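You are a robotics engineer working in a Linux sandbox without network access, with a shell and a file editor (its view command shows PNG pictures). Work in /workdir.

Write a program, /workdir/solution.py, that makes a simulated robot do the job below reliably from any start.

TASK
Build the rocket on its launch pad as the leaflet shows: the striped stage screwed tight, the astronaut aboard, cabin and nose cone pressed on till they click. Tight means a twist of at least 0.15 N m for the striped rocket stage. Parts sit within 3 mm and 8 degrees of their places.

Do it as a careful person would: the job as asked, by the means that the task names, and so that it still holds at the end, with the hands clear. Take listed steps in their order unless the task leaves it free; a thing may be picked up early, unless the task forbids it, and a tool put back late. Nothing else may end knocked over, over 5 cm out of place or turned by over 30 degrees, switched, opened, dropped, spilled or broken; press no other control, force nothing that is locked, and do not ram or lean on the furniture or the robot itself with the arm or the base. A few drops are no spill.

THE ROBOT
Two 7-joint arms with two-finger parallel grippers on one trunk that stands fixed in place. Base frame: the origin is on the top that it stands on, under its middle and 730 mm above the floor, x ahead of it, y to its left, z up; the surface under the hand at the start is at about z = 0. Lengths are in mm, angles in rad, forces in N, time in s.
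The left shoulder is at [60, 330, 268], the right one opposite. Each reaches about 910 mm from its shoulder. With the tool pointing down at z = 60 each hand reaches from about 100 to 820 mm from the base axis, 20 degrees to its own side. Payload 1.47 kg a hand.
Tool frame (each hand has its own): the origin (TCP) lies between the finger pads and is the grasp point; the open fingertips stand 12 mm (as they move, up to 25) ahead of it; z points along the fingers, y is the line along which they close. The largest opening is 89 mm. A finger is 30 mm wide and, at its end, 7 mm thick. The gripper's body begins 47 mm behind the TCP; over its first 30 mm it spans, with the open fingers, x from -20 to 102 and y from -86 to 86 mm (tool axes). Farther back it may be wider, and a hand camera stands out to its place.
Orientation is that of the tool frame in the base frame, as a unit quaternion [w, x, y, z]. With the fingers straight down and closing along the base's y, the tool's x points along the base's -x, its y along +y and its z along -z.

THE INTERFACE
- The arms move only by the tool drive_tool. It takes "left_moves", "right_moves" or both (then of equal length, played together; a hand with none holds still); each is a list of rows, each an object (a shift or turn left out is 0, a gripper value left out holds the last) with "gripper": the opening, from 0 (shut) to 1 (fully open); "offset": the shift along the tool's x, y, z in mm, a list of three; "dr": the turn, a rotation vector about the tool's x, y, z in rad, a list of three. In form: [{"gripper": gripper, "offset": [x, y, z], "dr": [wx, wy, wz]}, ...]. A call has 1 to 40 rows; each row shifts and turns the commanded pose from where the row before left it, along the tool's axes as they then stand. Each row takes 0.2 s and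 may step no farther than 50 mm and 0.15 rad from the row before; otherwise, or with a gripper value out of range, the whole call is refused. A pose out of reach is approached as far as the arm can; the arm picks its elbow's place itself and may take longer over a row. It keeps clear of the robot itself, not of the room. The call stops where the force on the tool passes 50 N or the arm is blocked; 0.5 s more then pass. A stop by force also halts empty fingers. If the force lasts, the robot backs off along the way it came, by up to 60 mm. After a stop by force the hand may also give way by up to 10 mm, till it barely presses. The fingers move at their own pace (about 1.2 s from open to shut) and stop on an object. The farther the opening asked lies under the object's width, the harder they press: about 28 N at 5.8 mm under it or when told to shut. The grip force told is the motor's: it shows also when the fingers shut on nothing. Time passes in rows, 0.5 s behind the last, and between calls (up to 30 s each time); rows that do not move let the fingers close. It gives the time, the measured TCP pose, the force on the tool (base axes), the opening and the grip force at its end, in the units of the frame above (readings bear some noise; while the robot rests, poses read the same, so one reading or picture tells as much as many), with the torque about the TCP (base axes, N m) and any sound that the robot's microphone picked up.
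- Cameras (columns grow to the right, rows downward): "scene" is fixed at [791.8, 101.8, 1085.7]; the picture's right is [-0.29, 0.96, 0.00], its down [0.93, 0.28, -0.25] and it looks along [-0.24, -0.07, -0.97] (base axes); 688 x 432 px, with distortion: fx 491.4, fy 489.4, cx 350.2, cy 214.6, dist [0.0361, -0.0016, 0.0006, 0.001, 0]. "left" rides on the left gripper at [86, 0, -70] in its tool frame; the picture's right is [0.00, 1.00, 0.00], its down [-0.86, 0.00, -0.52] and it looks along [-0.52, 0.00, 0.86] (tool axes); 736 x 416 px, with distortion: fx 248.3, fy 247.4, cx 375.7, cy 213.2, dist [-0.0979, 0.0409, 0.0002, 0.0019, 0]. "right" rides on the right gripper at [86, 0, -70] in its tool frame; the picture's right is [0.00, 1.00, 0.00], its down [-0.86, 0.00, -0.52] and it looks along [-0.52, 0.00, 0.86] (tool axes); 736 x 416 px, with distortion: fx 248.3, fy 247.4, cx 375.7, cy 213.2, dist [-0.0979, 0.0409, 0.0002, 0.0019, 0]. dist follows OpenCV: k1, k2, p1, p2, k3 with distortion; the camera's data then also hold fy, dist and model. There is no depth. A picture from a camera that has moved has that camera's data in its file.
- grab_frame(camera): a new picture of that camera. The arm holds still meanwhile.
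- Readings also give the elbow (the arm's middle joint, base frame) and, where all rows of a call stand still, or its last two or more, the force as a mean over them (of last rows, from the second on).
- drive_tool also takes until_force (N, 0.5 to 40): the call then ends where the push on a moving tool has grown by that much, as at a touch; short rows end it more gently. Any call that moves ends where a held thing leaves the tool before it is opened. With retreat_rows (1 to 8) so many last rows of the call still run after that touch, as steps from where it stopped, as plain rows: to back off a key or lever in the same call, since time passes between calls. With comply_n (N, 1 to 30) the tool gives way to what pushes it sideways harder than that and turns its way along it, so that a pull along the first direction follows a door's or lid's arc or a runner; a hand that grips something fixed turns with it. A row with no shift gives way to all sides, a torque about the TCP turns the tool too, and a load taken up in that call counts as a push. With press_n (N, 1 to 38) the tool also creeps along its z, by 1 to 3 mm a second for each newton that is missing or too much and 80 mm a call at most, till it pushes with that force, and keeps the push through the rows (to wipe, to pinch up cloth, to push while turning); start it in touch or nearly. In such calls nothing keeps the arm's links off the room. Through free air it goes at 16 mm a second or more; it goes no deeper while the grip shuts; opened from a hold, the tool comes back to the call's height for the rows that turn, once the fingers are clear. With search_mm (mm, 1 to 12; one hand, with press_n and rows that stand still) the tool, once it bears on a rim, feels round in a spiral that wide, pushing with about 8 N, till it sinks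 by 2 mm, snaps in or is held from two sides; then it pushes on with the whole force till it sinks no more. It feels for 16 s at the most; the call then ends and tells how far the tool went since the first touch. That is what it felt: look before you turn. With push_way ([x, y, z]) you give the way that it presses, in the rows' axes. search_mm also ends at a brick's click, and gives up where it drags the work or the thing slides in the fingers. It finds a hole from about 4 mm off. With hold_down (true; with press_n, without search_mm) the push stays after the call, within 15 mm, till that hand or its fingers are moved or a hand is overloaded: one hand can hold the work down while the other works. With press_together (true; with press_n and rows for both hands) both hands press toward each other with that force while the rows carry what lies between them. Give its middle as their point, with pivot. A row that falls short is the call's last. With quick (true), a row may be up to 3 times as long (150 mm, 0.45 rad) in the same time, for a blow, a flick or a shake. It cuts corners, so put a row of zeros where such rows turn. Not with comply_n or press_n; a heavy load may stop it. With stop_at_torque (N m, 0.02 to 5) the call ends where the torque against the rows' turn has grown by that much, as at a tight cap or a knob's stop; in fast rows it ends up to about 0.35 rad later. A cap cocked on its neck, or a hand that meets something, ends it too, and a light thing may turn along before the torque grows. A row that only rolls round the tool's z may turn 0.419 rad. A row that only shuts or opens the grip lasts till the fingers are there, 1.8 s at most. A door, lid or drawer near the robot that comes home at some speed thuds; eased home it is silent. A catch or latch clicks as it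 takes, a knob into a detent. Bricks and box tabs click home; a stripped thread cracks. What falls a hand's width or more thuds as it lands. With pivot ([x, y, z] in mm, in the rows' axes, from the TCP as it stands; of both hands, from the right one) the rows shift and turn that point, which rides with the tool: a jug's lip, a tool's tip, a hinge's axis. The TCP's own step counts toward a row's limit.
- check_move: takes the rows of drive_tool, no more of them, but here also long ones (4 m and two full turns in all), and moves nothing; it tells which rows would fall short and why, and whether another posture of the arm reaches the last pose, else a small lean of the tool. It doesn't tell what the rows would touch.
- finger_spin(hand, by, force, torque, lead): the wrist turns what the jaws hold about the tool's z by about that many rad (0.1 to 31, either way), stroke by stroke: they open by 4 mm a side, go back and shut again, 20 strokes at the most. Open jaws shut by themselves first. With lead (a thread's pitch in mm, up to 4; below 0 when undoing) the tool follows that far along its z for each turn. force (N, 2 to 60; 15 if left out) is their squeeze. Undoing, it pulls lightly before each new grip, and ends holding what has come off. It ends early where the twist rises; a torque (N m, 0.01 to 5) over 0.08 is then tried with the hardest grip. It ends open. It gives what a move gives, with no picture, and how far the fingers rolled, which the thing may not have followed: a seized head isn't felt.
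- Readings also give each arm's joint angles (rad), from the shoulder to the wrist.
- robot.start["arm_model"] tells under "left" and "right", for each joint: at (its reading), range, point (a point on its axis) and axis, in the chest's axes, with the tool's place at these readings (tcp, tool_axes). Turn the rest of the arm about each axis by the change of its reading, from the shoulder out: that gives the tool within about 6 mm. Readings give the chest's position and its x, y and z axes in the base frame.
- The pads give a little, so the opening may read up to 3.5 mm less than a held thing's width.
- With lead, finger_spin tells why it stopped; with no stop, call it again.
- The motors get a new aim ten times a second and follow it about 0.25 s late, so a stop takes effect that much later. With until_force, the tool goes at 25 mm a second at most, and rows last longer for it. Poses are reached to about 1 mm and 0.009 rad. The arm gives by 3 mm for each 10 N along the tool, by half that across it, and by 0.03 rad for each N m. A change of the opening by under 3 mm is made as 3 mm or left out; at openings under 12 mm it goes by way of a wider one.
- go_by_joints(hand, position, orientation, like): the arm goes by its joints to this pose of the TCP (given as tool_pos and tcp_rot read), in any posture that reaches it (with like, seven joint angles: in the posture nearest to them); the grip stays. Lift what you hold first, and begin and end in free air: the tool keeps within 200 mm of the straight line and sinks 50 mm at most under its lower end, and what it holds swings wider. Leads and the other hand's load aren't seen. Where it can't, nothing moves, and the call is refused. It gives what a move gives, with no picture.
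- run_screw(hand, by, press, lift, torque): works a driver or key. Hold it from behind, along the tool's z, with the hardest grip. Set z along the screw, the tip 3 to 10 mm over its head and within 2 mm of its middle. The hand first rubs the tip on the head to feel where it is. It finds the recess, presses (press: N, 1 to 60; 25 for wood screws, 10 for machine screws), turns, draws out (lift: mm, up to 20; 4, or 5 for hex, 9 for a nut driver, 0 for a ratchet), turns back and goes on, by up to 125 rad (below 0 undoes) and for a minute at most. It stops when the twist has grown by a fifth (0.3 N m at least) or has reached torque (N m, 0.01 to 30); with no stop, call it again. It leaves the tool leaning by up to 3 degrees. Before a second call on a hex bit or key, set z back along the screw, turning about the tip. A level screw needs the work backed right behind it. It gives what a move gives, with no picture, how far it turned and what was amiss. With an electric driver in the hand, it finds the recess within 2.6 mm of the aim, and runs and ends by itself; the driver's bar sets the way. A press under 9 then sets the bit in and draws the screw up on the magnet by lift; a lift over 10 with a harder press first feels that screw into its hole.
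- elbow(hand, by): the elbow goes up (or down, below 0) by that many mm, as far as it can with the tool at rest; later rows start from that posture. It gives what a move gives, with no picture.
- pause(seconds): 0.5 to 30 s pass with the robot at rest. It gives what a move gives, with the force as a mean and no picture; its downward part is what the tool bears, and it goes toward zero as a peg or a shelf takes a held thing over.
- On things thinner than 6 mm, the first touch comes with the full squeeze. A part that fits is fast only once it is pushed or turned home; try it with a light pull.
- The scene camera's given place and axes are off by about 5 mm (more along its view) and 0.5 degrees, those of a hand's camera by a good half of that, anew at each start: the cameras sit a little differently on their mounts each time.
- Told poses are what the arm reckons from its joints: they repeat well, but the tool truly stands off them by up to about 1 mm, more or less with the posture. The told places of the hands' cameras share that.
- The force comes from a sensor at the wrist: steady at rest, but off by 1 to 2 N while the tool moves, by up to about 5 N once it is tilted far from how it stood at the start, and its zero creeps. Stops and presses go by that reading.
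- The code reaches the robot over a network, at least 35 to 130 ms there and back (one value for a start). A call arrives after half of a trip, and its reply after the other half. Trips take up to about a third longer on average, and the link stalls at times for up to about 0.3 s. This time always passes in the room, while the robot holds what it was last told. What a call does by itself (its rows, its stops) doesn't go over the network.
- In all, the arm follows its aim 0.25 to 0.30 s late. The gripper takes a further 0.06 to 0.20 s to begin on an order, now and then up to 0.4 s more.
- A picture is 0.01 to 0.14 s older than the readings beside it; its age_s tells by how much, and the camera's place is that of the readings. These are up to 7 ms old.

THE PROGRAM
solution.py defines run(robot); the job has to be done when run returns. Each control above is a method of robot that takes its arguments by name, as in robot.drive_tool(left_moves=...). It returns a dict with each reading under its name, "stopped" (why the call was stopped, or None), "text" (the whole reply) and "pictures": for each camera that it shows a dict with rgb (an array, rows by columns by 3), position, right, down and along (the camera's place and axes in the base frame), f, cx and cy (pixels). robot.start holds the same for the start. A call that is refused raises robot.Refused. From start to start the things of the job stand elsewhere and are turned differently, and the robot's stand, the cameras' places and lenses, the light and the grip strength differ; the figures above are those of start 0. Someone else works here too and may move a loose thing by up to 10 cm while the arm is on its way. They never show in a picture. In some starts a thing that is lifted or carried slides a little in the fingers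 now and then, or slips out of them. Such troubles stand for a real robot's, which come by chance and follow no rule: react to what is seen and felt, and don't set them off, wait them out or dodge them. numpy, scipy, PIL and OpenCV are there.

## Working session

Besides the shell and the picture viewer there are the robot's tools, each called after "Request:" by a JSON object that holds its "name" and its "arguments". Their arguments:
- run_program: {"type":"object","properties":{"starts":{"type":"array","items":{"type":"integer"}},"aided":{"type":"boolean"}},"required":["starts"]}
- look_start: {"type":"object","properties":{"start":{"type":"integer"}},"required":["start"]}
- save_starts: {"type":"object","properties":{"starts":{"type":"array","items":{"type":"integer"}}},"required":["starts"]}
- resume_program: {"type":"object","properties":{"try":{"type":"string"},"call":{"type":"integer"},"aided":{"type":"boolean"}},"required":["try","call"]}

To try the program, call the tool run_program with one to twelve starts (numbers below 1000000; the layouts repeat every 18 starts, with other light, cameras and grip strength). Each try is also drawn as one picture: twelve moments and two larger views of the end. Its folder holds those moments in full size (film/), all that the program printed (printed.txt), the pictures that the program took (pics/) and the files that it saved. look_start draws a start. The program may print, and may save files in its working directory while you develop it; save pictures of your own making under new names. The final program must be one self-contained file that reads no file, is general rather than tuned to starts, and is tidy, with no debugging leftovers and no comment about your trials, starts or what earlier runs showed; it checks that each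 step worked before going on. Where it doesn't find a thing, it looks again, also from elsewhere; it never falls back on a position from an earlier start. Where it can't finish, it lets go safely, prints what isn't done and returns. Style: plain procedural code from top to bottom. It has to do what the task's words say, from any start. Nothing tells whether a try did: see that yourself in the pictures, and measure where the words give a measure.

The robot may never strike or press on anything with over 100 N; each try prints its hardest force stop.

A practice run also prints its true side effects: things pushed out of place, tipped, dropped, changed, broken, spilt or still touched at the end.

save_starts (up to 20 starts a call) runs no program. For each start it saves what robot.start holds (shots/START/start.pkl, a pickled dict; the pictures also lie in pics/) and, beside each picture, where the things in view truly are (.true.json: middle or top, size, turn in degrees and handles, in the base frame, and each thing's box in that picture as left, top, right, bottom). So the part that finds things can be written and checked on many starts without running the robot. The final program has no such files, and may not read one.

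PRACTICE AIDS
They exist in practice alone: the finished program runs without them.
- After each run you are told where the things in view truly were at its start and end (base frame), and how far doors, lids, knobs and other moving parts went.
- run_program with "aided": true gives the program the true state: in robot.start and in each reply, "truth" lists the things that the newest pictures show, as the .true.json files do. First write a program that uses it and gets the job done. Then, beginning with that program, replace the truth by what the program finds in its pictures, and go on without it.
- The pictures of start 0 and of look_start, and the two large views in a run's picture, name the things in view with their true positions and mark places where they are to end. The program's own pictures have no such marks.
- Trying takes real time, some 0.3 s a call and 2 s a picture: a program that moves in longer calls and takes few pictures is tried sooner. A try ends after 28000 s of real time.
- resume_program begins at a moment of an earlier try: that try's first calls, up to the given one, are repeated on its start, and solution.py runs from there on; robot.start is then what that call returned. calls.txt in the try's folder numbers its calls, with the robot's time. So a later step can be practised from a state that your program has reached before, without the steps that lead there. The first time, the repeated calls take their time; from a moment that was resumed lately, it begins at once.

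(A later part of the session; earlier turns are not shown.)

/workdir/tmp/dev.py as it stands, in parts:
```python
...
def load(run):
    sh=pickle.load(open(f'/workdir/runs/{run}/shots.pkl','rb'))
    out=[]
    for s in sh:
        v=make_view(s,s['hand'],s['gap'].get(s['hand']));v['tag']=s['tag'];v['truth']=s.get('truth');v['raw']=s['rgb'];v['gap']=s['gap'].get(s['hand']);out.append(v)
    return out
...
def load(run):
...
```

```bash
cd /workdir; cat > tmp/seq.py <<'E'
import cv2,glob,json,sys,numpy as np
d,a,b=sys.argv[1],int(sys.argv[2]),int(sys.argv[3]); out=sys.argv[4] if len(sys.argv)>4 else 'tmp/a.png'
num=lambda f:int(f.split('/')[-1].split('_')[0])
fs=sorted([f for f in glob.glob(f'runs/{d}/pics/*.png') if a<=num(f)<=b and 'scene' not in f],key=num); ims=[]
M=np.array([[0,1,0],[-0.8559,0,-0.5172],[-0.5172,0,0.8559]]).T
for f in fs:
    j=json.load(open(f.replace('.png','.json'))); R=np.array([j['right'],j['down'],j['along']]).T
    t=np.round(np.array(j['position'])-R@M.T@[86,0,-70]).astype(int)
    im=cv2.imread(f)[70:340,240:510].copy()
    cv2.putText(im,f.split('/')[-1][:-4]+' '+str(t),(3,12),0,0.42,(0,255,255),1); ims.append(im)
n=6
while len(ims)%n: ims.append(ims[0]*0)
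cv2.imwrite(out,np.vstack([np.hstack(ims[k:k+n]) for k in range(0,len(ims),n)])); print(len(fs))
E
python3 tmp/seq.py 048_start323 160 330 tmp/a.png; python3 tmp/seq.py 048_start323 331 490 tmp/b.png; cat src/i_grasp.py
```

```text
24
30


# ------------------------------------------------------------------------------------ handling

# For each kind of part: its width between the pads; the point that it is put on by and how far the
# fingertips go past that point; and the height on its axis that it is turned over by.
GRIPS = {
    "nozzle": (41.5, (0, 0, 4), 2, 6),
    "tail": (48, (0, 0, 30), 11, 22),
    "fin": (4, (29, 0, 39), 11, None),
    "ring": (52, (0, 0, 5), 3, 11),
    "stage": (48, (0, 0, 36), 12, 30),
    "cabin": (48, (0, 0, 24), 11, 20),
    "astronaut": (16, (0, 0, 37), 6, 19),
    "nose": (55, (0, 0, 13), 8, 12),
}
APPROACH = 45
LYING = {"nose": 2.0, "nozzle": 1.97}  # how far the axis of a lying cone is from upright
FIN_SPAN = 45  # from the back of a fin's rib to its outer edge
HAND_OVER = 13  # how much higher a fin is taken from the other hand
FIN_STANCE = spin(-0.58, Y)  # a loose fin stands on its tip and the foot of its rib


def grasp_pose(kind, azimuth):
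    """The tool's pose, in the part's frame, that a kind of part is put on with."""
    width, point, bite, _ = GRIPS[kind]
    return pointing_down(point, azimuth) @ shift(z=bite - finger_reach(width))


def turns_of(kind):
    """The turns about its axis that leave a kind of part as it was."""
    return {"fin": np.zeros(1), "tail": np.arange(4) * np.pi / 2}.get(kind, np.arange(16) * np.pi / 8)


def open_grasps(hand, name, grasps, costs, width):
    """Yields those of some grasps that the hand can make, the easiest first: each one's index and
    cost, the fingers' opening and the posture that the approach starts from. One that failed costs more."""
    thing = STATE["things"][name]
    tools, body = thing["pose"] @ np.array(grasps), np.array([ball for ball in hand_balls(width) if ball[3] > 10])
    fair = np.array([k for k, tool in enumerate(tools) if tool[2, 2] < -0.35 and abs(tool[2, 1]) < 0.4
                     and (depth(thing["shape"], carry(grasps[k], body[:, :3])) + body[:, 3]).max() < 0], int)
    for tried in STATE["grasps tried"]:
        unlike = np.linalg.norm((tools - tried)[:, :3, 3], axis=1) / 15 + np.linalg.norm((tools - tried)[:, :3, :3], axis=(1, 2))
        costs = costs + 10 * np.exp(-unlike ** 2)
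    for gap in (width + 16, width + 8)[:2 * bool(len(fair))]:
        joints, effort = postures(hand, tools[fair] @ shift(z=finger_reach(width) - finger_reach(gap)), gap, spare=[name], least=0.3)
        effort += np.array(costs)[fair] + 6 * np.abs(tools[fair, 2, 1]) + 3 * (1 + tools[fair, 2, 2]) + 3 * (gap < width + 16)
        for k in np.argsort(effort)[:min(12, np.isfinite(effort).sum())]:
            way = straight_way(hand, joints[k], tools[fair[k]] @ shift(z=-APPROACH))
            if way is not None and clearance(hand, way, gap, spare=[name]) > 0.3:
                yield fair[k], effort[k], gap, way[-1]


def best_grasp(hand, name, grasps, costs, width, sequel):
    """The easiest of some grasps that the hand can get to, counting what sequel says it costs to
    go on from there. Gives the cost, the grasp, the part's width in it, the opening and the posture."""
    best = (np.inf,)
    for k, cost, gap, posture in open_grasps(hand, name, grasps, costs, width):
        if cost + 0.3 < best[0]:
            cost += sequel(k)
            if cost < best[0] and plan_travel(hand, pose_of(name) @ grasps[k] @ shift(z=-APPROACH), posture):
                best = cost, grasps[k], width, gap, posture
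    return best


def plan_mounting(hand, name, seats):
    """The best grasp for putting a part on one of its seats."""
    kind = kind_of(name)
    azimuths = np.array([0, np.pi]) if kind == "fin" else heading(pose_of(name)[2, :3]) + np.arange(24) * np.pi / 12
    grasps = [grasp_pose(kind, azimuth) for azimuth in azimuths]
    return best_grasp(hand, name, grasps, 2.5 * (azimuths > 0) * (kind == "fin"), GRIPS[kind][0],
                      lambda k: postures(hand, [seat @ grasps[k] for seat in seats], GRIPS[kind][0], spare=[name], least=0.3)[1].min())


def free_spots(name):
    """The three places on the boards that are farthest from other parts, for each board."""
    spots = []
    for board, places in (("hull board", itertools.product((-60, 0, 60), (-80, 0, 80))), ("fin board", ((55, -80), (55, 80)))):
        if board in STATE["things"]:
            points = carry(pose_of(board), np.array([(x, y, 12.0) for x, y in places]))
            room = np.min([-depth(thing["shape"], carry(inverse(thing["pose"]), points + 10 * Z))
                           for other, thing in STATE["things"].items() if other not in (name, board)], 0)
            spots += [points[k] for k in np.argsort(-room)[:3] if room[k] > 50]
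    return spots


def side_grasp(kind, azimuth, lean):
    """The tool's pose, in the part's frame, that takes a round part across its axis."""
    width, _, _, height = GRIPS[kind]
    return pointing_down(height * Z, azimuth, lean) @ shift(z=min(width / 3, 11) - finger_reach(width))


def plan_setting_down(hand, name, grasp):
    """Ways to set down a part that is held by a grasp, the best first: each one's cost and tool pose.
    It may lean as far as it rights itself from; else it is laid where a next grasp can stand it up."""
    shape, kind = SHAPES[kind_of(name)], kind_of(name)
    standing = FIN_STANCE @ grasp if name in FINS else grasp
    lean, side = angle_between(standing[:3, 2], -Z), np.sign(standing[2, 0] + 1e-9)
    steady = 0.1 if name in FINS else 0.65 * np.arctan2(shape["corners"][:, 0].max(), shape["middle"][2])
    spots = sorted(free_spots(name), key=lambda spot: np.linalg.norm(spot - shoulder_of(hand)))[:3]
    ways = [(np.inf, None)]
    for left, price in ((0, 0), (steady / 2, 1), (steady, 5), (LYING.get(kind, np.pi / 2), 14)):
        if price < ways[0][0] and abs(lean - left) < 1.2 and left < 2 * lean + 0.01 and spots:
            tools = np.array([pointing_down(spot, yaw, side * (lean - left)) for spot in spots for yaw in np.arange(8) * np.pi / 4])
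            tools[:, 2, 3] -= (carry(inverse(grasp), shape["corners"]) @ tools[0, 2, :3]).min()
            parts = tools @ inverse(grasp)
            costs = price + postures(hand, tools, GRIPS[kind][0] + 14, spare=[name], least=0.3)[1]
            costs += np.linalg.norm((parts[:, :3, 3] + 200 * parts[:, :3, 2] - TABLE_MIDDLE)[:, :2], axis=1) / 200
            if left > 1 and name not in FINS:
                again = [side_grasp(kind, heading(parts[0, 2, :3]) + azimuth, tilt) for azimuth, tilt in ((0, 1.1), (np.pi, -1.1))]
                efforts = [postures(hand, parts @ other, GRIPS[kind][0] + 16, spare=[name], least=0.3)[1] for other in again]
                costs += np.min(efforts, 0).clip(0, 10)
            ways = sorted(ways + list(zip(costs, tools)), key=lambda way: way[0])
    return ways


def plan_turning(hand, name):
    """The best grasp for setting a round part down elsewhere, upright if it can be."""
    up = pose_of(name)[2, :3]
    choices = [(heading(up) + azimuth, lean, lift) for azimuth in (np.arange(12) * np.pi / 6 if abs(up[2]) > 0.8 else (0, np.pi))
               for lean in np.arange(-2.6, 2.61, 0.2) for lift in (0, 4, 8)]
    grasps = [shift(*lift * up) @ side_grasp(name, azimuth, lean) for azimuth, lean, lift in choices]
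    return best_grasp(hand, name, grasps, [0.5 * lift + 4 * abs(lean) for _, lean, lift in choices], GRIPS[name][0],
                      lambda k: plan_setting_down(hand, name, grasps[k])[0][0])


def plan_edge_grasp(hand, name):
    """The best grasp for taking a fin that lies flat by its rib and its outer edge."""
    up, lifts = np.sign(pose_of(name)[2, 1]) * Y, np.arange(5.0)
    across = frame((FIN_SPAN / 2, 0, 25), np.array([-Z, np.cross(up, Z), -up]).T)
    grasps = [across @ shift(z=2.5 - lift - finger_reach(FIN_SPAN)) for lift in lifts]
    return best_grasp(hand, name, grasps, 2 * lifts, FIN_SPAN, lambda k: 0)


def fit_in_hand(name, view):
    """How a held part sits in the fingers: as it did, unless the view bears out a slide clearly better."""
    thing, tool = STATE["things"][name], view["tool"]
    shape, others = thing["shape"], solids([name], tool[:3, 3], 150)
    ahead, roll = (0.12, 0.004) if name in FINS else (1, 0.1)
    poses = [fit(shape, tool @ thing["in hand"], [view], (3, 2, 1.5), (ahead, 0.2, 0.15, 0.004, 0.003, roll), tool[:3, :3], others)]
    for slide, swivel in itertools.product((0, 3, 6, 10, -3), (0, 0.12, -0.12)):
        pose = tool @ shift(z=slide) @ spin(swivel, Y) @ thing["in hand"]
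        poses.append(fit(shape, pose, [view], (5, 3, 2, 1.5), (ahead, 0.3, 4, 0.01, 0.1, roll), tool[:3, :3], others))
    evidence = [(edge_support(shape, pose, [view], others) - 0.2).sum() for pose in poses]
    print('   in hand evidence', np.round(evidence))  # DEV
    evidence[0] += 0.15 * abs(evidence[0]) + 5
    best = poses[np.argmax(evidence)]
    pixels = np.abs(project(view, carry(best, shape["corners"])) - project(view, carry(poses[0], shape["corners"]))).max()
    print('   pixels', pixels)  # DEV
    return inverse(tool) @ (poses[0] if name in FINS and pixels < 4.5 else best)


def look_in_hand(hand):
    """Measures how the part sits in the fingers. Gives the view."""
    view, name = snap(hand), STATE["held"][hand]
    thing = STATE["things"][name]
    was = thing["in hand"]  # DEV
    thing["in hand"] = fit_in_hand(name, view)
    show('in hand', thing["in hand"] @ inverse(was))  # DEV
    note(name, view["tool"] @ thing["in hand"])
    return view


def pick_up(hand, name, views, grasp, width, gap, posture):
    """Takes a part by a planned grasp, after a last look, and lifts it. For the edges of a flat fin
    the fingertips go down to what it lies on. If the other hand holds the part, that lets go."""
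    thing = STATE["things"][name]
    STATE["grasps tried"].append(thing["pose"] @ grasp)
    set_gap(hand, gap)
    if not travel(hand, thing["pose"] @ grasp @ shift(z=-APPROACH), posture):
        raise Trouble(f"the {hand} hand did not get to the {name}")
    view = snap(hand)
    before = thing["pose"]  # DEV
    measure(name, views + [view])
    share = judge(thing["shape"], thing["pose"], [view], solids([name], middle_of(name), 150))[1]
    show(f'last look, share {share:.2f}', thing["pose"], before)  # DEV
    if share < 0.11:
        raise Trouble(f"the {name} is no longer where it was")
    tare(hand)
    drive(hand, thing["pose"] @ grasp @ shift(z=-30), 20)
    drive(hand, thing["pose"] @ grasp, 4, until_force=6)
    if np.linalg.norm((told_pose(hand) - thing["pose"] @ grasp)[:3, 3]) > 3:
        raise Trouble(f"the fingers met something beside the {name}")
    if width == FIN_SPAN:
        drive(hand, STATE["aim"][hand] @ shift(z=7), 1.3, until_force=3)
        print('   floor', told_pose(hand)[2, 3] - finger_reach(gap), felt(hand))  # DEV
        bear_down(hand, 0, 1)
        grasp = inverse(thing["pose"]) @ told_pose(hand)
    gap = set_gap(hand, 0)
    print('   gripped', name, gap, STATE["now"][hand + "_gripper_force"])  # DEV
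    if not max(width - 3.6, 1.5) < gap < width + 3:
        raise Trouble(f"the fingers missed the {name}")
    if STATE["held"][other_hand(hand)]:
        back_off(other_hand(hand))
    STATE["held"][hand], thing["in hand"], thing["width"] = name, inverse(grasp), gap
    drive(hand, shift(z=35) @ STATE["aim"][hand], 12)
    look_in_hand(hand)


def back_off(hand):
    """Opens the fingers and draws them back."""
    STATE["held"][hand] = None
    set_gap(hand, max(finger_gap(hand) + 14, 20))
    drive(hand, STATE["aim"][hand] @ shift(z=-APPROACH), 15)


def set_down(hand):
    """Sets the held part down on a free place of a board."""
    name = STATE["held"][hand]
    thing = STATE["things"][name]
    for _ in range(3):
        grasp = inverse(thing["in hand"])
        goals = [tool for cost, tool in plan_setting_down(hand, name, grasp)[:8] if np.isfinite(cost)]
        goal = next((tool for tool in goals if visit(hand, [shift(z=25) @ tool], 2) is not None), None)
        if goal is None:
            raise Trouble(f"no free place for the {name}")
        look_in_hand(hand)
        if angle_between(thing["in hand"][:3, 2], grasp[2, :3]) < 0.06:
            break
    print('   set down lean', np.degrees(angle_between(thing["pose"][:3, 2], Z)).round(), 'tool', np.degrees(angle_between(goal[:3, 2], -Z)).round(), middle_of(name))  # DEV
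    tare(hand)
    drive(hand, shift(z=-8) @ goal, 2.5, until_force=3)
    bear_down(hand, 0, 1)
    back_off(hand)
    axis = thing["pose"][:3, 2]
    if axis[2] > 0.7 and name not in FINS:
        thing["pose"] = frame(thing["pose"][:3, 3] * [1, 1, 0] + 12 * Z, swing(axis, Z) @ thing["pose"][:3, :3])


def choose_hand(hand, planner, easy):
    """Plans a grasp with a hand and, unless that is easy, with the other one too. Gives the better hand, its cost and its plan."""
    costs = []
    for hand in (hand, other_hand(hand), hand):
        park(other_hand(hand))
        cost, *plan = planner(hand)
        print('   planned', hand, cost)  # DEV
        if cost < easy or costs and cost <= costs[-1]:
            break
        costs.append(cost)
    return hand, cost, plan


def plan_slides(name):
    """The shifts by which a part can slide freely, those that end with the most room for a hand first."""
    thing, middle = STATE["things"][name], middle_of(name)
    spots = carry(thing["pose"], thing["shape"]["spots"][:150]) + 2 * Z
    slides = np.array([[distance * level(angle) for distance in range(15, 136, 15)] for angle in np.arange(16) * np.pi / 8])
    room, head_room = 25, 120
    for key, other in STATE["things"].items():
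        if key != name:
            back, raised = inverse(other["pose"]), 14 * Z * (key in FLAT and spots[:, 2].min() > 10)
            room = np.minimum(room, -depth(other["shape"], carry(back, spots + raised + slides[:, :, None])).max(2))
            head_room = np.minimum(head_room, -depth(other["shape"], carry(back, middle * [1, 1, 0] + 130 * Z + slides)))
    worth = room + head_room - (np.linalg.norm(slides, axis=2) + np.linalg.norm(middle + slides - TABLE_MIDDLE, axis=2)) / 12
    for place in thing.setdefault("slid from", []) + [middle]:
        worth -= 60 * np.exp(-((middle + slides - place) ** 2).sum(2) / 35 ** 2)
    worth -= 30 * np.cumsum(room < 1.5, axis=1)
    return [slides[way, worth[way].argmax()] for way in np.argsort(-worth.max(1))]


def drag_clear(name):
    """Slides a part that can't be taken toward more room, with shut fingertips on top of it."""
    thing = STATE["things"][name]
    spots = carry(thing["pose"], thing["shape"]["spots"])
    close = spots[np.linalg.norm((spots - spots.mean(0))[:, :2], axis=1) < 14]
    top = np.r_[spots.mean(0)[:2], close[:, 2].max() if len(close) else spots[:, 2].max()]
    tools = np.array([pointing_down(top, yaw, pitch) @ shift(z=-finger_reach(0))
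                      for pitch in (0, 0.4, -0.4) for yaw in np.arange(12) * np.pi / 6])
    for slide, hand in itertools.product(plan_slides(name)[:5], nearest_hands(top)):
        park(other_hand(hand))
        set_gap(hand, 0)
        costs = sum(postures(hand, shift(*share * slide + 6 * Z) @ tools, spare=[name], least=0.3)[1]
                    for share in np.linspace(0, 1, 5))
        k = visit(hand, shift(z=APPROACH) @ tools, 2, costs / 2 + 5 * (1 + tools[:, 2, 2]))
        if k is not None:
            thing["slid from"].append(middle_of(name))
            tare(hand)
            if drive(hand, shift(z=-12) @ tools[k], 4, until_force=3)["stopped"]:
                bear_down(hand, 5, 2)
                drive(hand, shift(*slide) @ STATE["aim"][hand], 2.5, until_force=10)
            note(name, shift(*(told_pose(hand) - tools[k])[:2, 3]) @ thing["pose"])
            drive(hand, shift(z=APPROACH) @ STATE["aim"][hand], 12)
            return
    raise Trouble(f"no way to get at the {name}")


def rearrange(hand, name, views):
    """Moves a part that is badly placed for taking to a free place, upright if it can."""
    hand, cost, plan = choose_hand(hand, lambda hand: plan_turning(hand, name), 20)
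    if np.isfinite(cost):
        pick_up(hand, name, views, *plan)
        set_down(hand)
    else:
        drag_clear(name)


def hand_over(giver, name):
    """Holds a fin upright for the other hand, which takes it by its faces. Gives that hand."""
    taker, side, grasp = other_hand(giver), (1 if giver == "left" else -1), inverse(STATE["things"][name]["in hand"])
    grasps = [shift(z=HAND_OVER) @ grasp_pose("fin", azimuth) for azimuth in (0, np.pi)]
    poses = np.array([shift(x, side * y, 190) @ spin(-side * angle - heading(grasp[:3, 2]))
                      for x in (440, 520) for y in (-120, 0, 120) for angle in (0.8, 1.2, 1.6)])
    if visit(giver, poses @ grasp, prices=np.min([postures(taker, poses @ other, least=-np.inf)[1] for other in grasps], 0)) is None:
        raise Trouble(f"the {giver} hand can't hold out the {name}")
    views = look_closely(taker, middle_of(name))
    if not views or not find([name], views, middle_of(name), 30):
        raise Trouble(f"the {name} is not seen in the {giver} hand")
    cost, *plan = best_grasp(taker, name, grasps, (0, 2.5), GRIPS["fin"][0], lambda k: 0)
    if np.isinf(cost):
        raise Trouble(f"the {taker} hand can't take over the {name}")
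    pick_up(taker, name, views, *plan)
    park(giver)
    return taker
```

View /workdir/tmp/a.png

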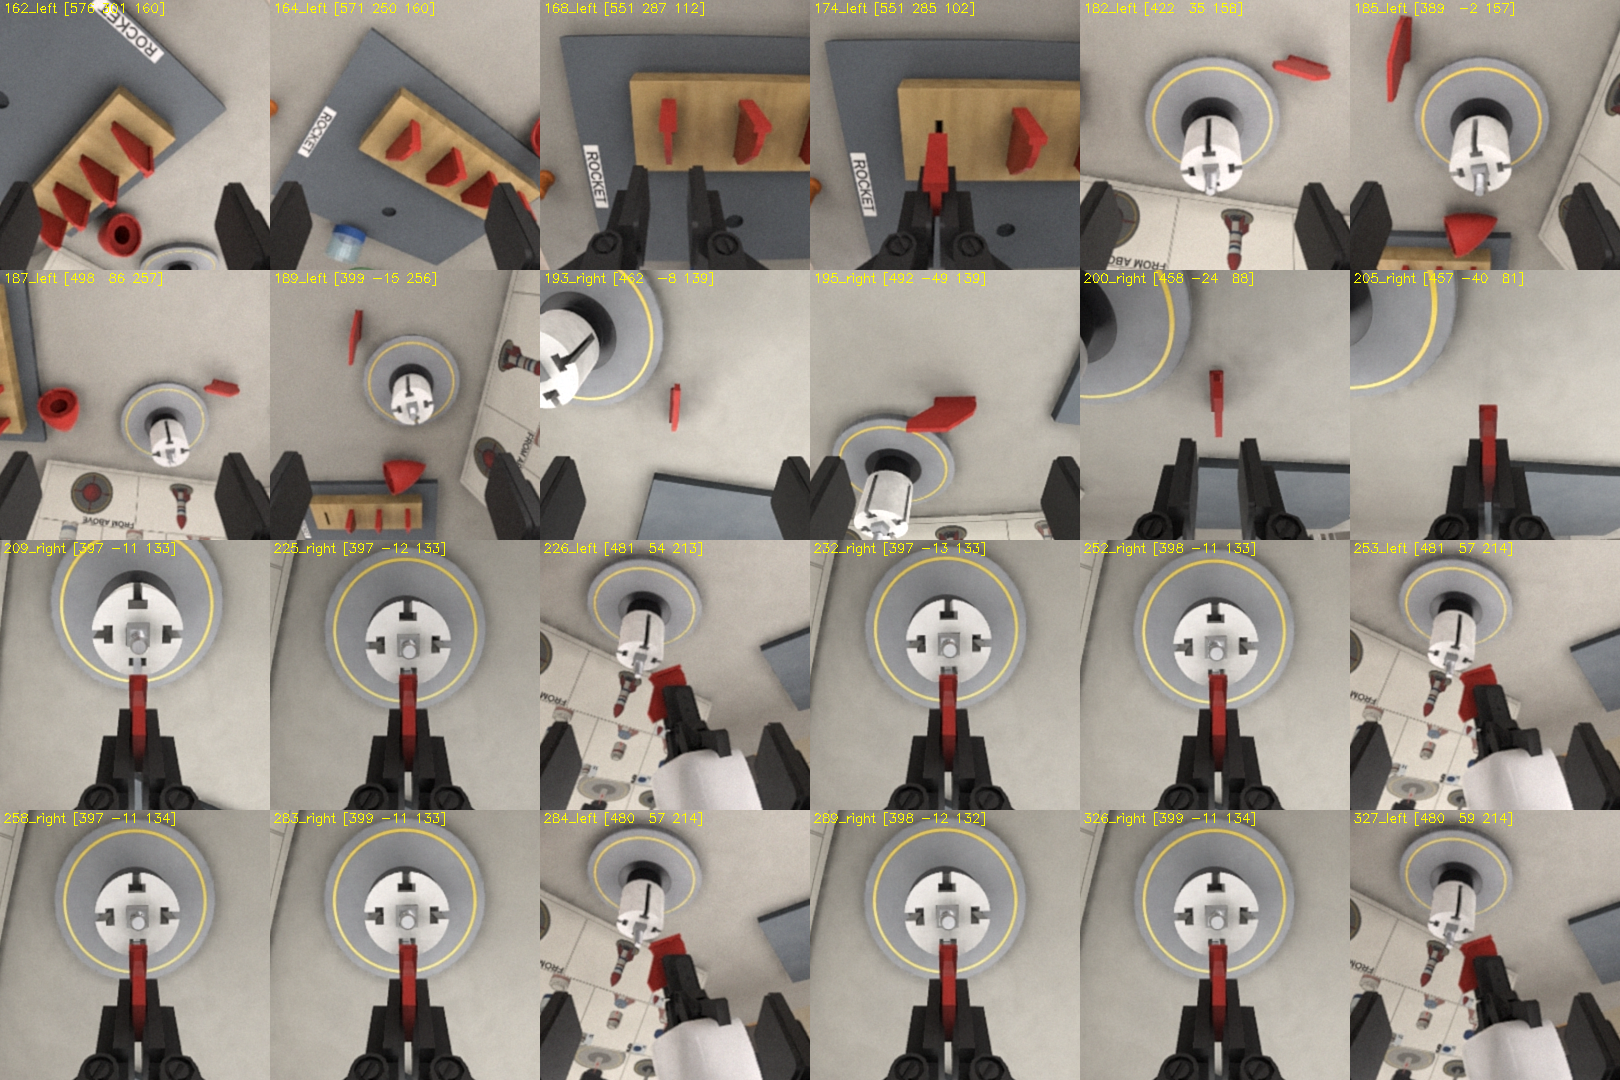

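View /workdir/tmp/b.png

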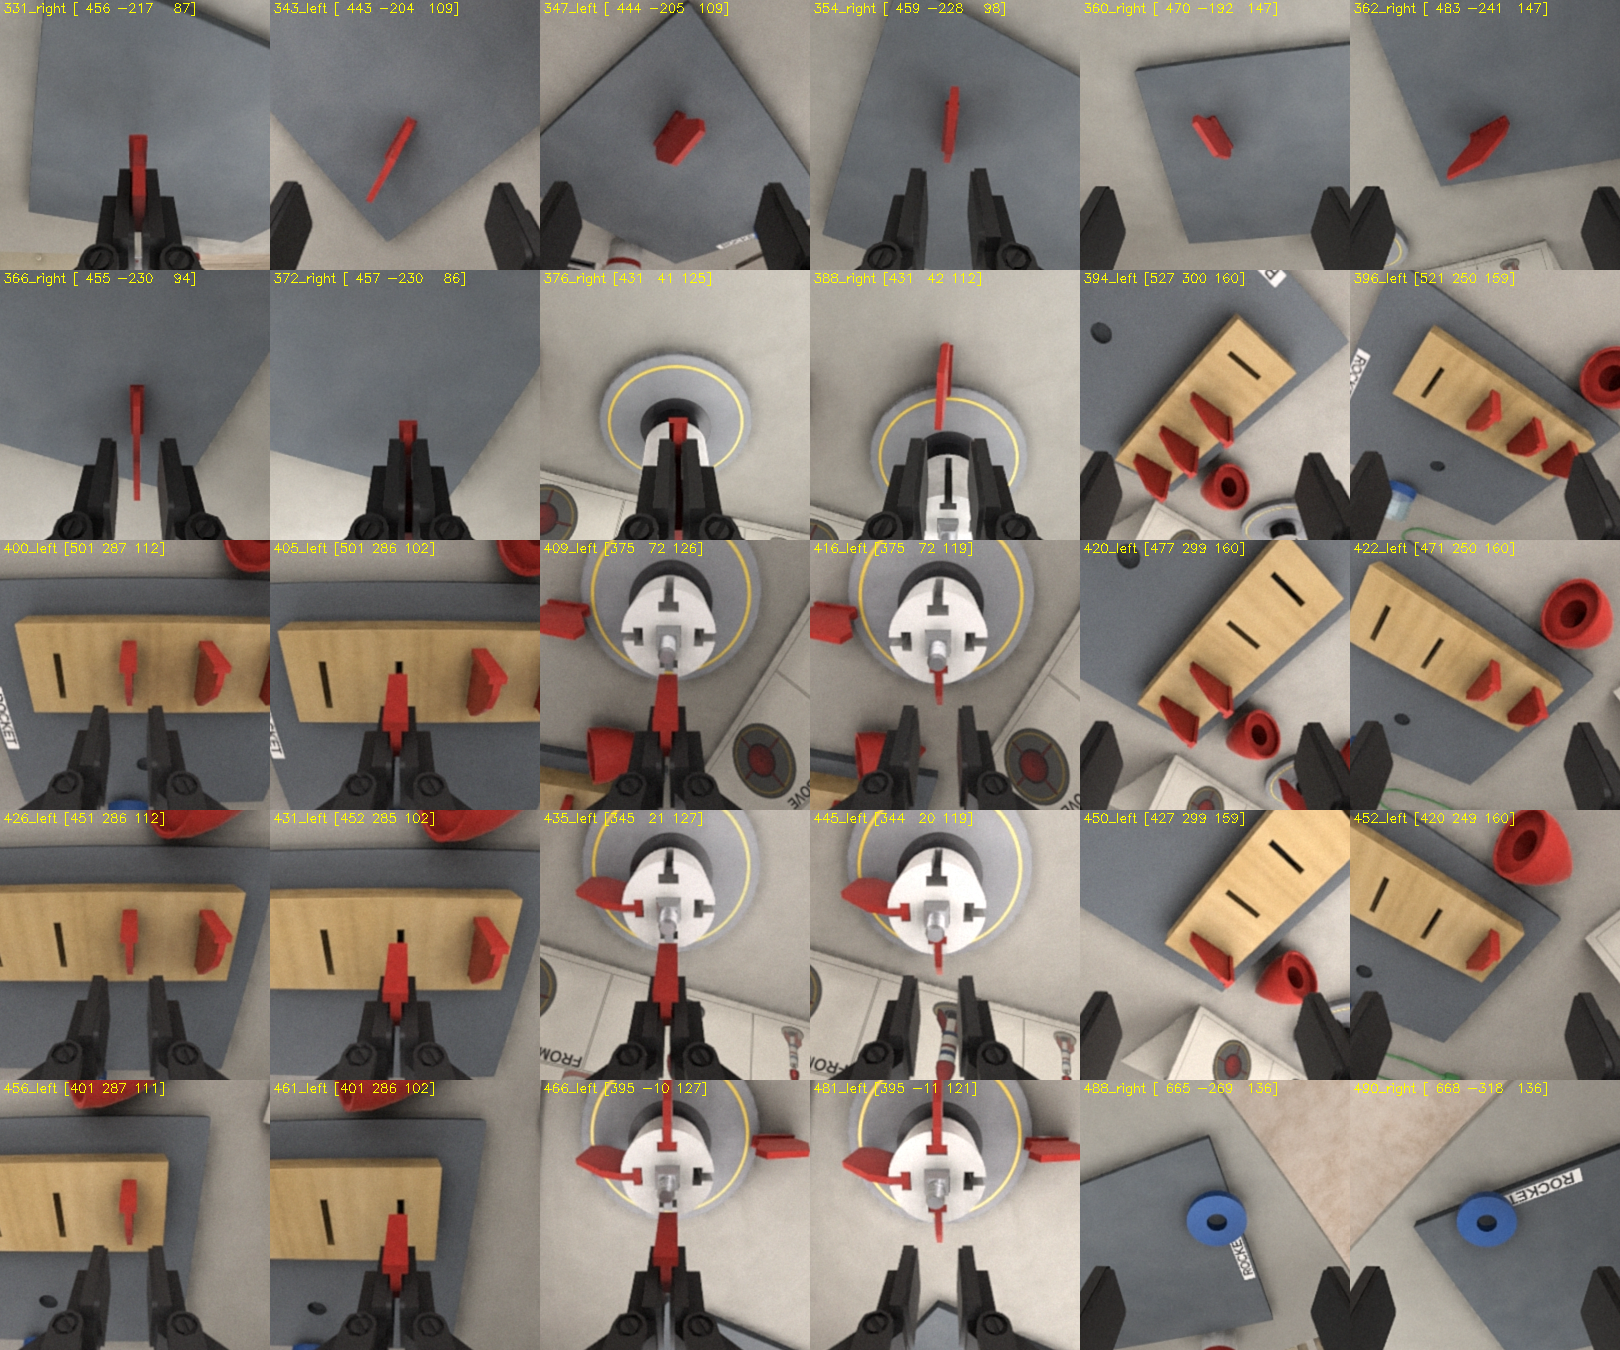

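```bash
cd /workdir; cat src/g_find.py
```

```text
# ------------------------------------------------------------------------------------- finding

# The ranges of each paint's warmth (red over blue), tint (green over both) and lightness, as
# logarithms of their ratios to the table's.
QUALITIES = ("warmth", "tint", "lightness")
PAINTS = {
    "red": dict(warmth=(0.4, 9), tint=(-9, -0.12)),
    "orange": dict(warmth=(0.55, 9), tint=(-0.14, 0.2)),
    "blue": dict(warmth=(-9, -0.4)),
    "bluish": dict(warmth=(-9, -0.21)),
    "glass": dict(warmth=(-9, -0.21)),
    "slate": dict(warmth=(-0.28, -0.115)),
    "white": dict(warmth=(-0.2, 0.1), lightness=(0.17, 9)),
    "black": dict(lightness=(-9, -0.6)),
}

# For each kind of part: the leans of its axis in which it can rest, the turn about that axis that
# leaves it as it was (0 for any), and the paint that it is first noticed by.
LOOKS = {
    "nozzle": ((0, 1.97, np.pi), 0, "black"),
    "tail": ((0, 1.57, np.pi), np.pi / 2, "white"),
    "fin": ((0, 1.57, -1.57), 2 * np.pi, "red"),
    "ring": ((0, 1.57), 0, "blue"),
    "stage": ((0, 1.57, np.pi), 0, "white"),
    "cabin": ((0, 1.57, np.pi), 0, "blue"),
    "astronaut": ((0, 1.57), 0, "orange"),
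    "nose": ((0, 1.85), 0, "red"),
}

# What stands flat on the table and is found by its outline alone, with the turn that leaves that outline as it was.
FURNITURE = {"fin board": 2 * np.pi, "hull board": np.pi, "pad": 0.1, "leaflet": 2 * np.pi}
FLAT = ("fin board", "hull board", "pad")
GRID_PITCH = 3.5

# Steps (shift and turn) that shake a doubtful fit out of a wrong match: they tip a part about its foot, or shift it.
SHAKES = [size * np.r_[15 * level(angle), level(angle + np.pi / 2)]
          for size in (0.35, 0.2) for angle in np.arange(6) * np.pi / 3 + size * 3]
SHAKES += [np.r_[corner, 0, 0, 0] for corner in itertools.product((2.5, -2.5), repeat=3)]


def cover(view, mask, points):
    """Blacks out in a mask what the hull of some points covers."""
    points = points[carry(inverse(camera_pose(view)), points)[:, 2] > 12]
    if len(points) > 2:
        cv2.fillConvexPoly(mask, cv2.convexHull(np.clip(project(view, points), -3000, 3000).astype(np.int32)), 0)


def mask_robot(view):
    """Notes which pixels show no arm at all, and which at least not the arm of the other hand."""
    directions = unit([d for d in itertools.product((-1, 0, 1), repeat=3) if any(d)])
    mask = np.ones(view["rgb"].shape[:2], np.float32)
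    if view["camera"] in HANDS:
        mask[-40:, 130:-110] = 0
    for hand in sorted(HANDS, key=lambda hand: hand == view["camera"]):
        view["unobstructed"] = mask.copy() if hand == view["camera"] else mask
        (centres,), radii = arm_balls(hand, joint_angles(hand)[None], finger_gap(hand))
        for centre, radius in zip(centres, radii):
            if np.linalg.norm(centre - view["told"][:3, 3]) > radius + 25:
                cover(view, mask, centre + (radius + 2) * directions)
    view["free"] = mask


def gauge_table(views):
    """Notes the table's colour as each camera shows it."""
    grid = np.array(list(itertools.product(range(200, 660, 12), range(-600, 600, 12), [0.0])))
    for camera in {view["camera"] for view in views}:
        colours = []
        for view in (view for view in views if view["camera"] == camera):
            pixels = project(view, grid)
            free = in_picture(view, pixels) & (sample(view["free"], pixels)[:, 0] == 1)
            colours.append(np.log(sample(view["rgb"], pixels)[free, 0] + 4))
        colours = np.vstack(colours)
        warmth = colours[:, 0] - colours[:, 2]
        usual = max(warmth[::20], key=lambda value: (np.abs(warmth - value) < 0.02).sum())
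        STATE["table"][camera] = np.median(colours[np.abs(warmth - usual) < 0.03], 0)


def in_range(values, low, high, blur):
    return (np.tanh((values - low) / (blur + 0.15 * abs(low))) - np.tanh((values - high) / (blur + 0.15 * abs(high)))) / 2


def colours_of(view):
    """The QUALITIES of each pixel of a view."""
    if "colours" not in view:
        logs = (np.log(view["rgb"] + 4) - STATE["table"][view["camera"]]).astype(np.float32)
        warmth, bright = logs[..., 0] - logs[..., 2], logs.max(2)
        slate = in_range(warmth, *PAINTS["slate"]["warmth"], 0.012)
        ground = (slate + in_range(warmth, -0.035, 0.035, 0.012)) * view["free"] * (bright > -0.9) + 1e-4
        total, weight = (cv2.blur(cv2.blur(image.astype(np.float32), (91, 91)), (91, 91))
                         for image in (ground * (bright + 0.25 * slate), ground))
        lightness = bright - total / weight + np.clip(view["rgb"].min(2) - 215, 0, 30) / 200
        view["colours"] = np.dstack([warmth, logs[..., 1] - logs[..., ::2].mean(2), lightness]).astype(np.float32)
    return view["colours"]


def paint_fit(colours, paint):
    """How well colours fit a paint, from 0 to 1."""
    return np.prod([in_range(colours[..., QUALITIES.index(key)], *limits, 0.04 if key == "lightness" else 0.012)
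                    for key, limits in PAINTS[paint].items()], 0).astype(np.float32)


def unexplained(view, names):
    """A mask of the pixels that neither the robot nor a known thing takes, save for the named ones and the flat ones."""
    mask = view["free"].copy()
    for name, thing in STATE["things"].items():
        if name not in names and name not in FLAT:
            for piece in thing["shape"]["pieces"]:
                cover(view, mask, carry(thing["pose"], piece["corners"]))
    mask[[0, -1]] = mask[:, [0, -1]] = 0
    return mask


def view_weight(view, points):
    return (view["focal"][0] / np.maximum(np.linalg.norm(points - view["told"][:3, 3], axis=-1), 200)) ** 2


def sureness(paint, upward):
    """How surely a paint shows as such on a side that faces so far up: white is shaded, glass gleams."""
    return np.clip(upward, 0.3, 1) if paint == "white" else 0.15 if paint == "glass" else 1


def paint_scores(shape, poses, views, maps):
    """How much of the right paint the shape would cover in each pose, less the wrong paint."""
    some = slice(240)
    points = shape["spots"][some] @ poses[:, :3, :3].transpose(0, 2, 1) + poses[:, None, :3, 3]
    normals = shape["normals"][some] @ poses[:, :3, :3].transpose(0, 2, 1)
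    total = np.zeros(len(poses))
    for view, images in zip(views, maps):
        pixels = project(view, points)
        areas = np.maximum((normals * unit(view["told"][:3, 3] - points)).sum(2), 0) * view_weight(view, poses[:1, :3, 3])
        for paint, image in images.items():
            own = shape["paints"][some] == paint
            if own.any():
                total += (np.maximum(sample(image, pixels[:, own]), -sureness(paint, normals[:, own, 2])) * areas[:, own]).sum(1)
    return total


def paint_height(kind):
    """The mean height of a kind of thing's main paint."""
    return SHAPES[kind]["spots"][SHAPES[kind]["paints"] == LOOKS[kind][2], 2].mean()


def likely_places(kind, views, maps, middle, within):
    """The places where a patch of the shape's main paint and size is seen."""
    shape, paint = SHAPES[kind], LOOKS[kind][2]
    pitch = shape["radius"] / 8
    steps = np.arange(-within - 3 * shape["radius"], within + 3 * shape["radius"], pitch)
    grid = np.stack(np.meshgrid(middle[0] + steps, middle[1] + steps, 6 + 0.8 * paint_height(kind)), -1)[:, :, 0]
    heat, weight = 0, 0.1
    for view, images in zip(views, maps):
        values, share = sample(images[paint], project(view, grid)), view_weight(view, grid)
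        heat, weight = heat + share * np.maximum(values, 0), weight + share * np.abs(values)
    heat = cv2.GaussianBlur(heat / weight, (0, 0), 2.5)
    lines = np.ones((1, 29)), np.ones((29, 1)), np.eye(21), np.eye(21)[::-1]
    heat -= np.max([cv2.morphologyEx(heat, cv2.MORPH_OPEN, line.astype(np.uint8)) for line in lines], 0)
    peaks = (heat == cv2.dilate(heat, np.ones((9, 9)))) & (heat > 0.03) & (np.linalg.norm((grid - middle)[..., :2], axis=2) < within)
    return grid[peaks][np.argsort(-heat[peaks])[:6]]


def nudged(shape, poses, steps, highest):
    """The poses moved by steps (shift and turn), with the shape's lowest point between the table and a height."""
    result = poses.copy()
    result[:, :3, :3] = Rotation.from_rotvec(steps[:, 3:]).as_matrix() @ poses[:, :3, :3]
    result[:, :3, 3] += steps[:, :3] + (poses - result)[:, :3, :3] @ shape["middle"]
    lowest = (result[:, 2, :3] @ shape["corners"].T).min(1) + result[:, 2, 3]
    result[:, 2, 3] += np.clip(lowest, 0, highest) - lowest
    return result


def rough_poses(kind, place, views, maps):
    """Nudges every resting pose of a thing at a place toward more of the right paint. Gives scores
    and poses, the best first."""
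    shape, (leans, period, _) = SHAPES[kind], LOOKS[kind]
    poses = np.array([shift(*place) @ spin(angle) @ spin(lean, X) @ shift(*-shape["middle"]) for lean in leans
                      for angle in np.arange(0, 2 * np.pi if abs(np.sin(lean)) > 0.1 else max(period, 0.1), np.pi / 6)])
    above = place * [1, 1, 0] + [[0, 0, 33]]
    by_rack = "fin board" in STATE["things"] and depth(SHAPES["fin board"], carry(inverse(pose_of("fin board")), above))[0] > -15
    highest = 34 if by_rack else 12
    poses = nudged(shape, poses, np.zeros((len(poses), 6)), highest / 2)
    ways = np.diag([0.2 * shape["radius"], 0.2 * shape["radius"], 4, 0.13, 0.13, 0.2])
    for scale, count in ((1, 36), (1, 12), (0.7, 8), (0.5, 6), (0.35, 6), (0.25, 5), (0.15, 5), (0.08, 5)):
        steps = np.vstack([np.zeros(6), scale * ways, -scale * ways])
        neighbours = nudged(shape, np.repeat(poses, len(steps), 0), np.tile(steps, (len(poses), 1)), highest)
        scores = paint_scores(shape, neighbours, views, maps)
        here, ahead, back = np.split(scores.reshape(len(poses), -1), [1, 1 + len(ways)], 1)
        shares = np.clip((ahead - back) / np.maximum(4 * here - 2 * (ahead + back), 1e-3), -1, 1)
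        poses, scores = nudged(shape, poses, scale * shares @ ways, highest), scores.reshape(len(poses), -1).max(1)
        axes, kept = poses[:, :3, 2] + poses[:, :3, 0] * (period > 2), []
        for k in np.argsort(-scores):
            if all(angle_between(axes[k], axes[other]) > 0.25 for other in kept):
                kept.append(k)
        poses, scores = poses[kept[:count]], scores[kept[:count]]
    return list(zip(scores, poses))


def edge_support(shape, pose, views, others, riders=()):
    """For each visible point of a shape's outline, how well an edge in the views bears it out."""
    matches = [match_edges(view, *seen_outline(view, shape, pose, others, riders), 2) for view in views]
    return np.concatenate([clearness * np.exp(-(distance / 1.2) ** 2) for _, distance, clearness in matches])


def edge_share(shape, pose, views, others, riders=()):
    """The share of a shape's visible outline that the views bear out."""
    edges = edge_support(shape, pose, views, others, riders)
    return edges.sum() / (len(edges) + 10)


def square_up(shape, pose, views, others, slack):
    """Turns a round shape with a square part about its axis, till that part lies on its edges too."""
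    pose = max((pose @ spin(angle) for angle in np.arange(9) * np.pi / 18),
               key=lambda pose: (edge_support(shape, pose, views, others) - 0.2).sum())
    return fit(shape, pose, views, (3, 2), slack, others=others)


def paint_support(shape, pose, views, others):
    """The share of a shape's visible paint that the views bear out."""
    paints, areas = [], []
    for view in views:
        eye, points = camera_pose(view)[:3, 3], carry(pose, shape["spots"])
        facing, pixels = (shape["normals"] @ pose[:3, :3].T * unit(eye - points)).sum(1), project(view, points)
        seen = (facing > 0.2) & in_picture(view, pixels)
        seen[seen] = ~hidden(points[seen], eye, view["blockers"] + [(shape, pose, 0.6), *others])
        for paint in set(shape["paints"][seen]):
            own = seen & (shape["paints"] == paint)
            paints += list(paint_fit(sample(colours_of(view), pixels[own])[:, 0], paint))
            areas += list(facing[own] * sureness(paint, shape["normals"][own] @ pose[2, :3]) * view_weight(view, points[own]))
    return np.dot(paints, areas) / (np.sum(areas) + 1)


def judge(shape, pose, views, others=()):
    """The evidence for a shape in a pose: all that its edges gather, and the share of its edges and
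    paint that the pictures bear out. Both dwindle if it would reach into the table."""
    edges, sunk = edge_support(shape, pose, views, others), -carry(pose, shape["corners"])[:, 2].min()
    weight = paint_support(shape, pose, views, others) / (1 + (max(sunk - 3, 0) / 6) ** 2)
    gathered = (edges - 0.2).sum()
    return min(gathered, gathered * weight), edges.sum() / (len(edges) + 10) * weight


def sharpen(kind, pose, views, others):
    """Fits a kind of part to the edges, from a rough pose. Gives the evidence, the share borne out and the pose."""
    shape, slack = SHAPES[kind], (10, 10, 10, 0.3, 0.3, 0.5)
    close = max(view_weight(view, pose[:3, 3]) for view in views) > 1
    pose = fit(shape, pose, views, (8, 5, 3, 2) if close else (5, 3, 2), slack, others=others)
    if kind == "tail":
        pose = square_up(shape, pose, views, others, slack)
    return (*judge(shape, pose, views, others), pose)


def evidence_of(entry):
    return entry[0]


def shake(kind, entry, views, others):
    """A fit, or a better one nearby if it is in doubt."""
    for sure in (0.45, 0.33, 0.33):
        before = entry
        for step in SHAKES:
            if 0.06 < entry[1] < sure:
                pose = moved(entry[2], step, carry(entry[2], SHAPES[kind]["middle"]))
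                entry = max(entry, sharpen(kind, pose, views, others), key=evidence_of)
        if entry is before:
            break
    return entry


def levelled(kind, entry, views, others):
    """A fit, or a better one that leans less."""
    axis = entry[2][:3, 2]
    if not 0.7 < abs(axis[2]) < 0.99:
        return entry
    step = np.r_[0, 0, 0, turn_vector(swing(axis, Z * np.sign(axis[2])))]
    return max(entry, sharpen(kind, moved(entry[2], step, carry(entry[2], paint_height(kind) * Z)), views, others), key=evidence_of)


def settle(kind, poses, views, others):
    """The best fit from some rough poses, which is also tried level and upside down."""
    entry = max((sharpen(kind, pose, views, others) for pose in poses), key=evidence_of)
    entry = levelled(kind, shake(kind, entry, views, others), views, others)
    if np.pi in LOOKS[kind][0]:
        flips = [entry[2] @ shift(z=2 * pivot) @ spin(np.pi, X) for pivot in (SHAPES[kind]["middle"][2], paint_height(kind))]
        flipped = max((sharpen(kind, pose, views, others) for pose in flips), key=evidence_of)
        if flipped[0] > entry[0]:
            entry = levelled(kind, shake(kind, flipped, views, others), views, others)
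    return entry


def sightings(name, views, masks, middle, within, others):
    """The best pose of a thing at each place where it may be, with the share of it that is borne out."""
    kind = kind_of(name)
    shape = SHAPES[kind]
    maps = [{paint: (2 * paint_fit(colours_of(view), paint) - 1) * mask for paint in set(shape["paints"])}
            for view, mask in zip(views, masks)]
    rough = [rough_poses(kind, place, views, maps) for place in likely_places(kind, views, maps, middle, within)]
    top = max((poses[0][0] for poses in rough), default=0)
    groups = [[pose for k, (score, pose) in enumerate(poses)
               if score > max(0.6 * poses[0][0], 0.15 * top, 0) or k < 2 and within > 150] for poses in rough]
    if name in STATE["things"] and np.linalg.norm(middle_of(name) - middle) < within:
        groups.append([pose_of(name), fit(shape, pose_of(name), views, (12, 8, 5), (10, 10, 0.1, 0.002, 0.002, 0.02), others=others)])
    result = []
    for poses in filter(None, groups):
        place, spots = carry(poses[0], shape["middle"]), carry(poses[0], shape["spots"])
        nearby = [(other, pose, least) for other, pose, least in others
                  if np.linalg.norm(carry(pose, other["middle"]) - place) < other["radius"] + shape["radius"] + 100]
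        best = sorted(views, key=lambda view: -view_weight(view, place) * sample(view["free"], project(view, spots)).mean()
                      * in_picture(view, project(view, place)))
        result.append(settle(kind, poses, best[:3], nearby))
    return result


def search(names, views, middle, within):
    """Looks for things within a distance of a place. Gives for those found how much is borne out, and the pose."""
    masks, others = [unexplained(view, names) for view in views], solids(names)
    places, found, gains = [], {}, np.zeros((len(names), 7 * len(names)))
    for row, name in enumerate(names):
        shape = SHAPES[kind_of(name)]
        for evidence, share, pose in sorted(sightings(name, views, masks, middle, within, others), key=evidence_of, reverse=True):
            place = carry(pose, shape["middle"])
            column = next((k for k, other in enumerate(places) if np.linalg.norm(other - place) < 0.7 * shape["radius"]), len(places))
            places += [place] * (column == len(places))
            doubted = any(name == other and np.linalg.norm(place - spot) < 20 for other, spot in STATE["not there"])
            trust = 0.5 if doubted and within > 150 else 1
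            if (row, column) not in found:
                found[row, column] = trust * share, pose
                gains[row, column] = np.log1p(trust * share / 0.05) + np.log1p(trust * max(evidence, 0) / 20)
    pairs = zip(*linear_sum_assignment(gains, maximize=True))
    return {names[row]: found[row, column] for row, column in pairs if (row, column) in found}


def edge_field(views, masks, grid):
    """The edges that the views agree on in a level grid, as complex numbers: their clearness, at twice their direction."""
    total, weight = 0, 1
    for view, mask in zip(views, masks):
        pixels = project(view, grid)
        image, seen = np.log(sample(view["rgb"], pixels) + 20), cv2.erode(sample(mask, pixels), np.ones((3, 3)))
        square = ((cv2.Sobel(image, -1, 0, 1) - 1j * cv2.Sobel(image, -1, 1, 0)) ** 2).sum(2)
        total, weight = total + seen * square / (np.abs(square) + 0.1), weight + seen
    return cv2.GaussianBlur((total / weight).real, (0, 0), 1.2) + 1j * cv2.GaussianBlur((total / weight).imag, (0, 0), 1.2)


def outline_places(name, views, middle, within):
    """The free places on the table, as poses, where the level edges of a piece of furniture are borne out best."""
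    shape, masks = SHAPES[name], [unexplained(view, [name]) for view in views]
    count = fft.next_fast_len(int(2 * (within + shape["radius"]) / GRID_PITCH))
    steps = GRID_PITCH * (np.arange(count) - count // 2)
    grid = np.stack(np.meshgrid(middle[0] + steps, middle[1] + steps, 0.0), -1)[:, :, 0]
    edges = shape["edges"][np.abs(shape["edges"][:, 5]) < 0.1]
    heights = np.round(edges[:, 2] / 12)
    layers = [edges[heights == height] for height in np.unique(heights) if np.mean(heights == height) > 0.05]
    fields = [fft.fft2(edge_field(views, masks, grid + layer[:, 2].mean() * Z)) for layer in layers]
    best, yaws = np.zeros((2, count, count))
    for yaw in np.arange(0, FURNITURE[name], 8 / shape["radius"]):
        patterns = np.zeros((len(layers), count, count), np.complex64)
        for pattern, layer in zip(patterns, layers):
            points, tangents = (layer[:, k:k + 3] @ turn(yaw * Z).T for k in (0, 3))
            np.add.at(pattern, tuple(np.round(points[:, 1::-1].T / GRID_PITCH).astype(int)), (tangents @ [1, 1j, 0]) ** 2)
        votes = fft.ifft2(sum(field * fft.fft2(pattern).conj() for field, pattern in zip(fields, patterns))).real
        best, yaws = np.maximum(best, votes), np.where(votes > best, yaw, yaws)
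    peaks = (best == cv2.dilate(best, np.ones((13, 13)))) & (np.linalg.norm((grid - middle)[..., :2], axis=2) < within)
    for other in (other for other in ("stand", *FURNITURE) if other != name and other in STATE["things"]):
        room = -depth(SHAPES[other], carry(inverse(pose_of(other)), grid[peaks] + 6 * Z))
        peaks[peaks] = room > 0.7 * shape["corners"].max(0)[:2].min()
    return [shift(*grid[peaks][k]) @ spin(yaws[peaks][k]) for k in np.argsort(-best[peaks])[:12]]


def find_furniture(name, views, middle=TABLE_MIDDLE, within=680, least=0.25):
    """Notes the place of a piece of furniture if the views show it clearly enough. Tells whether they do."""
    shape, others, slack = SHAPES[name], solids([name]), (20, 20, 0.3, 0.002, 0.002, 0.3)
    poses = [fit(shape, pose, views, (8, 5, 3, 2), slack, others=others) for pose in outline_places(name, views, middle, within)]
    pose = max(poses, key=lambda pose: (edge_support(shape, pose, views, others) - 0.13).sum(), default=None)
    if 'DEBUG' in globals(): DEBUG.append(sorted([(round((e - 0.13).sum()), round(e.sum() / (len(e) + 10), 2), p) for p in poses for e in [edge_support(shape, p, views, others)]], key=lambda x: -x[0]))  # DEV
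    if pose is None or edge_share(shape, pose, views, others) < least:
        return False
    note(name, square_up(shape, pose, views, others, slack) if name == "pad" else pose)
    return True
```

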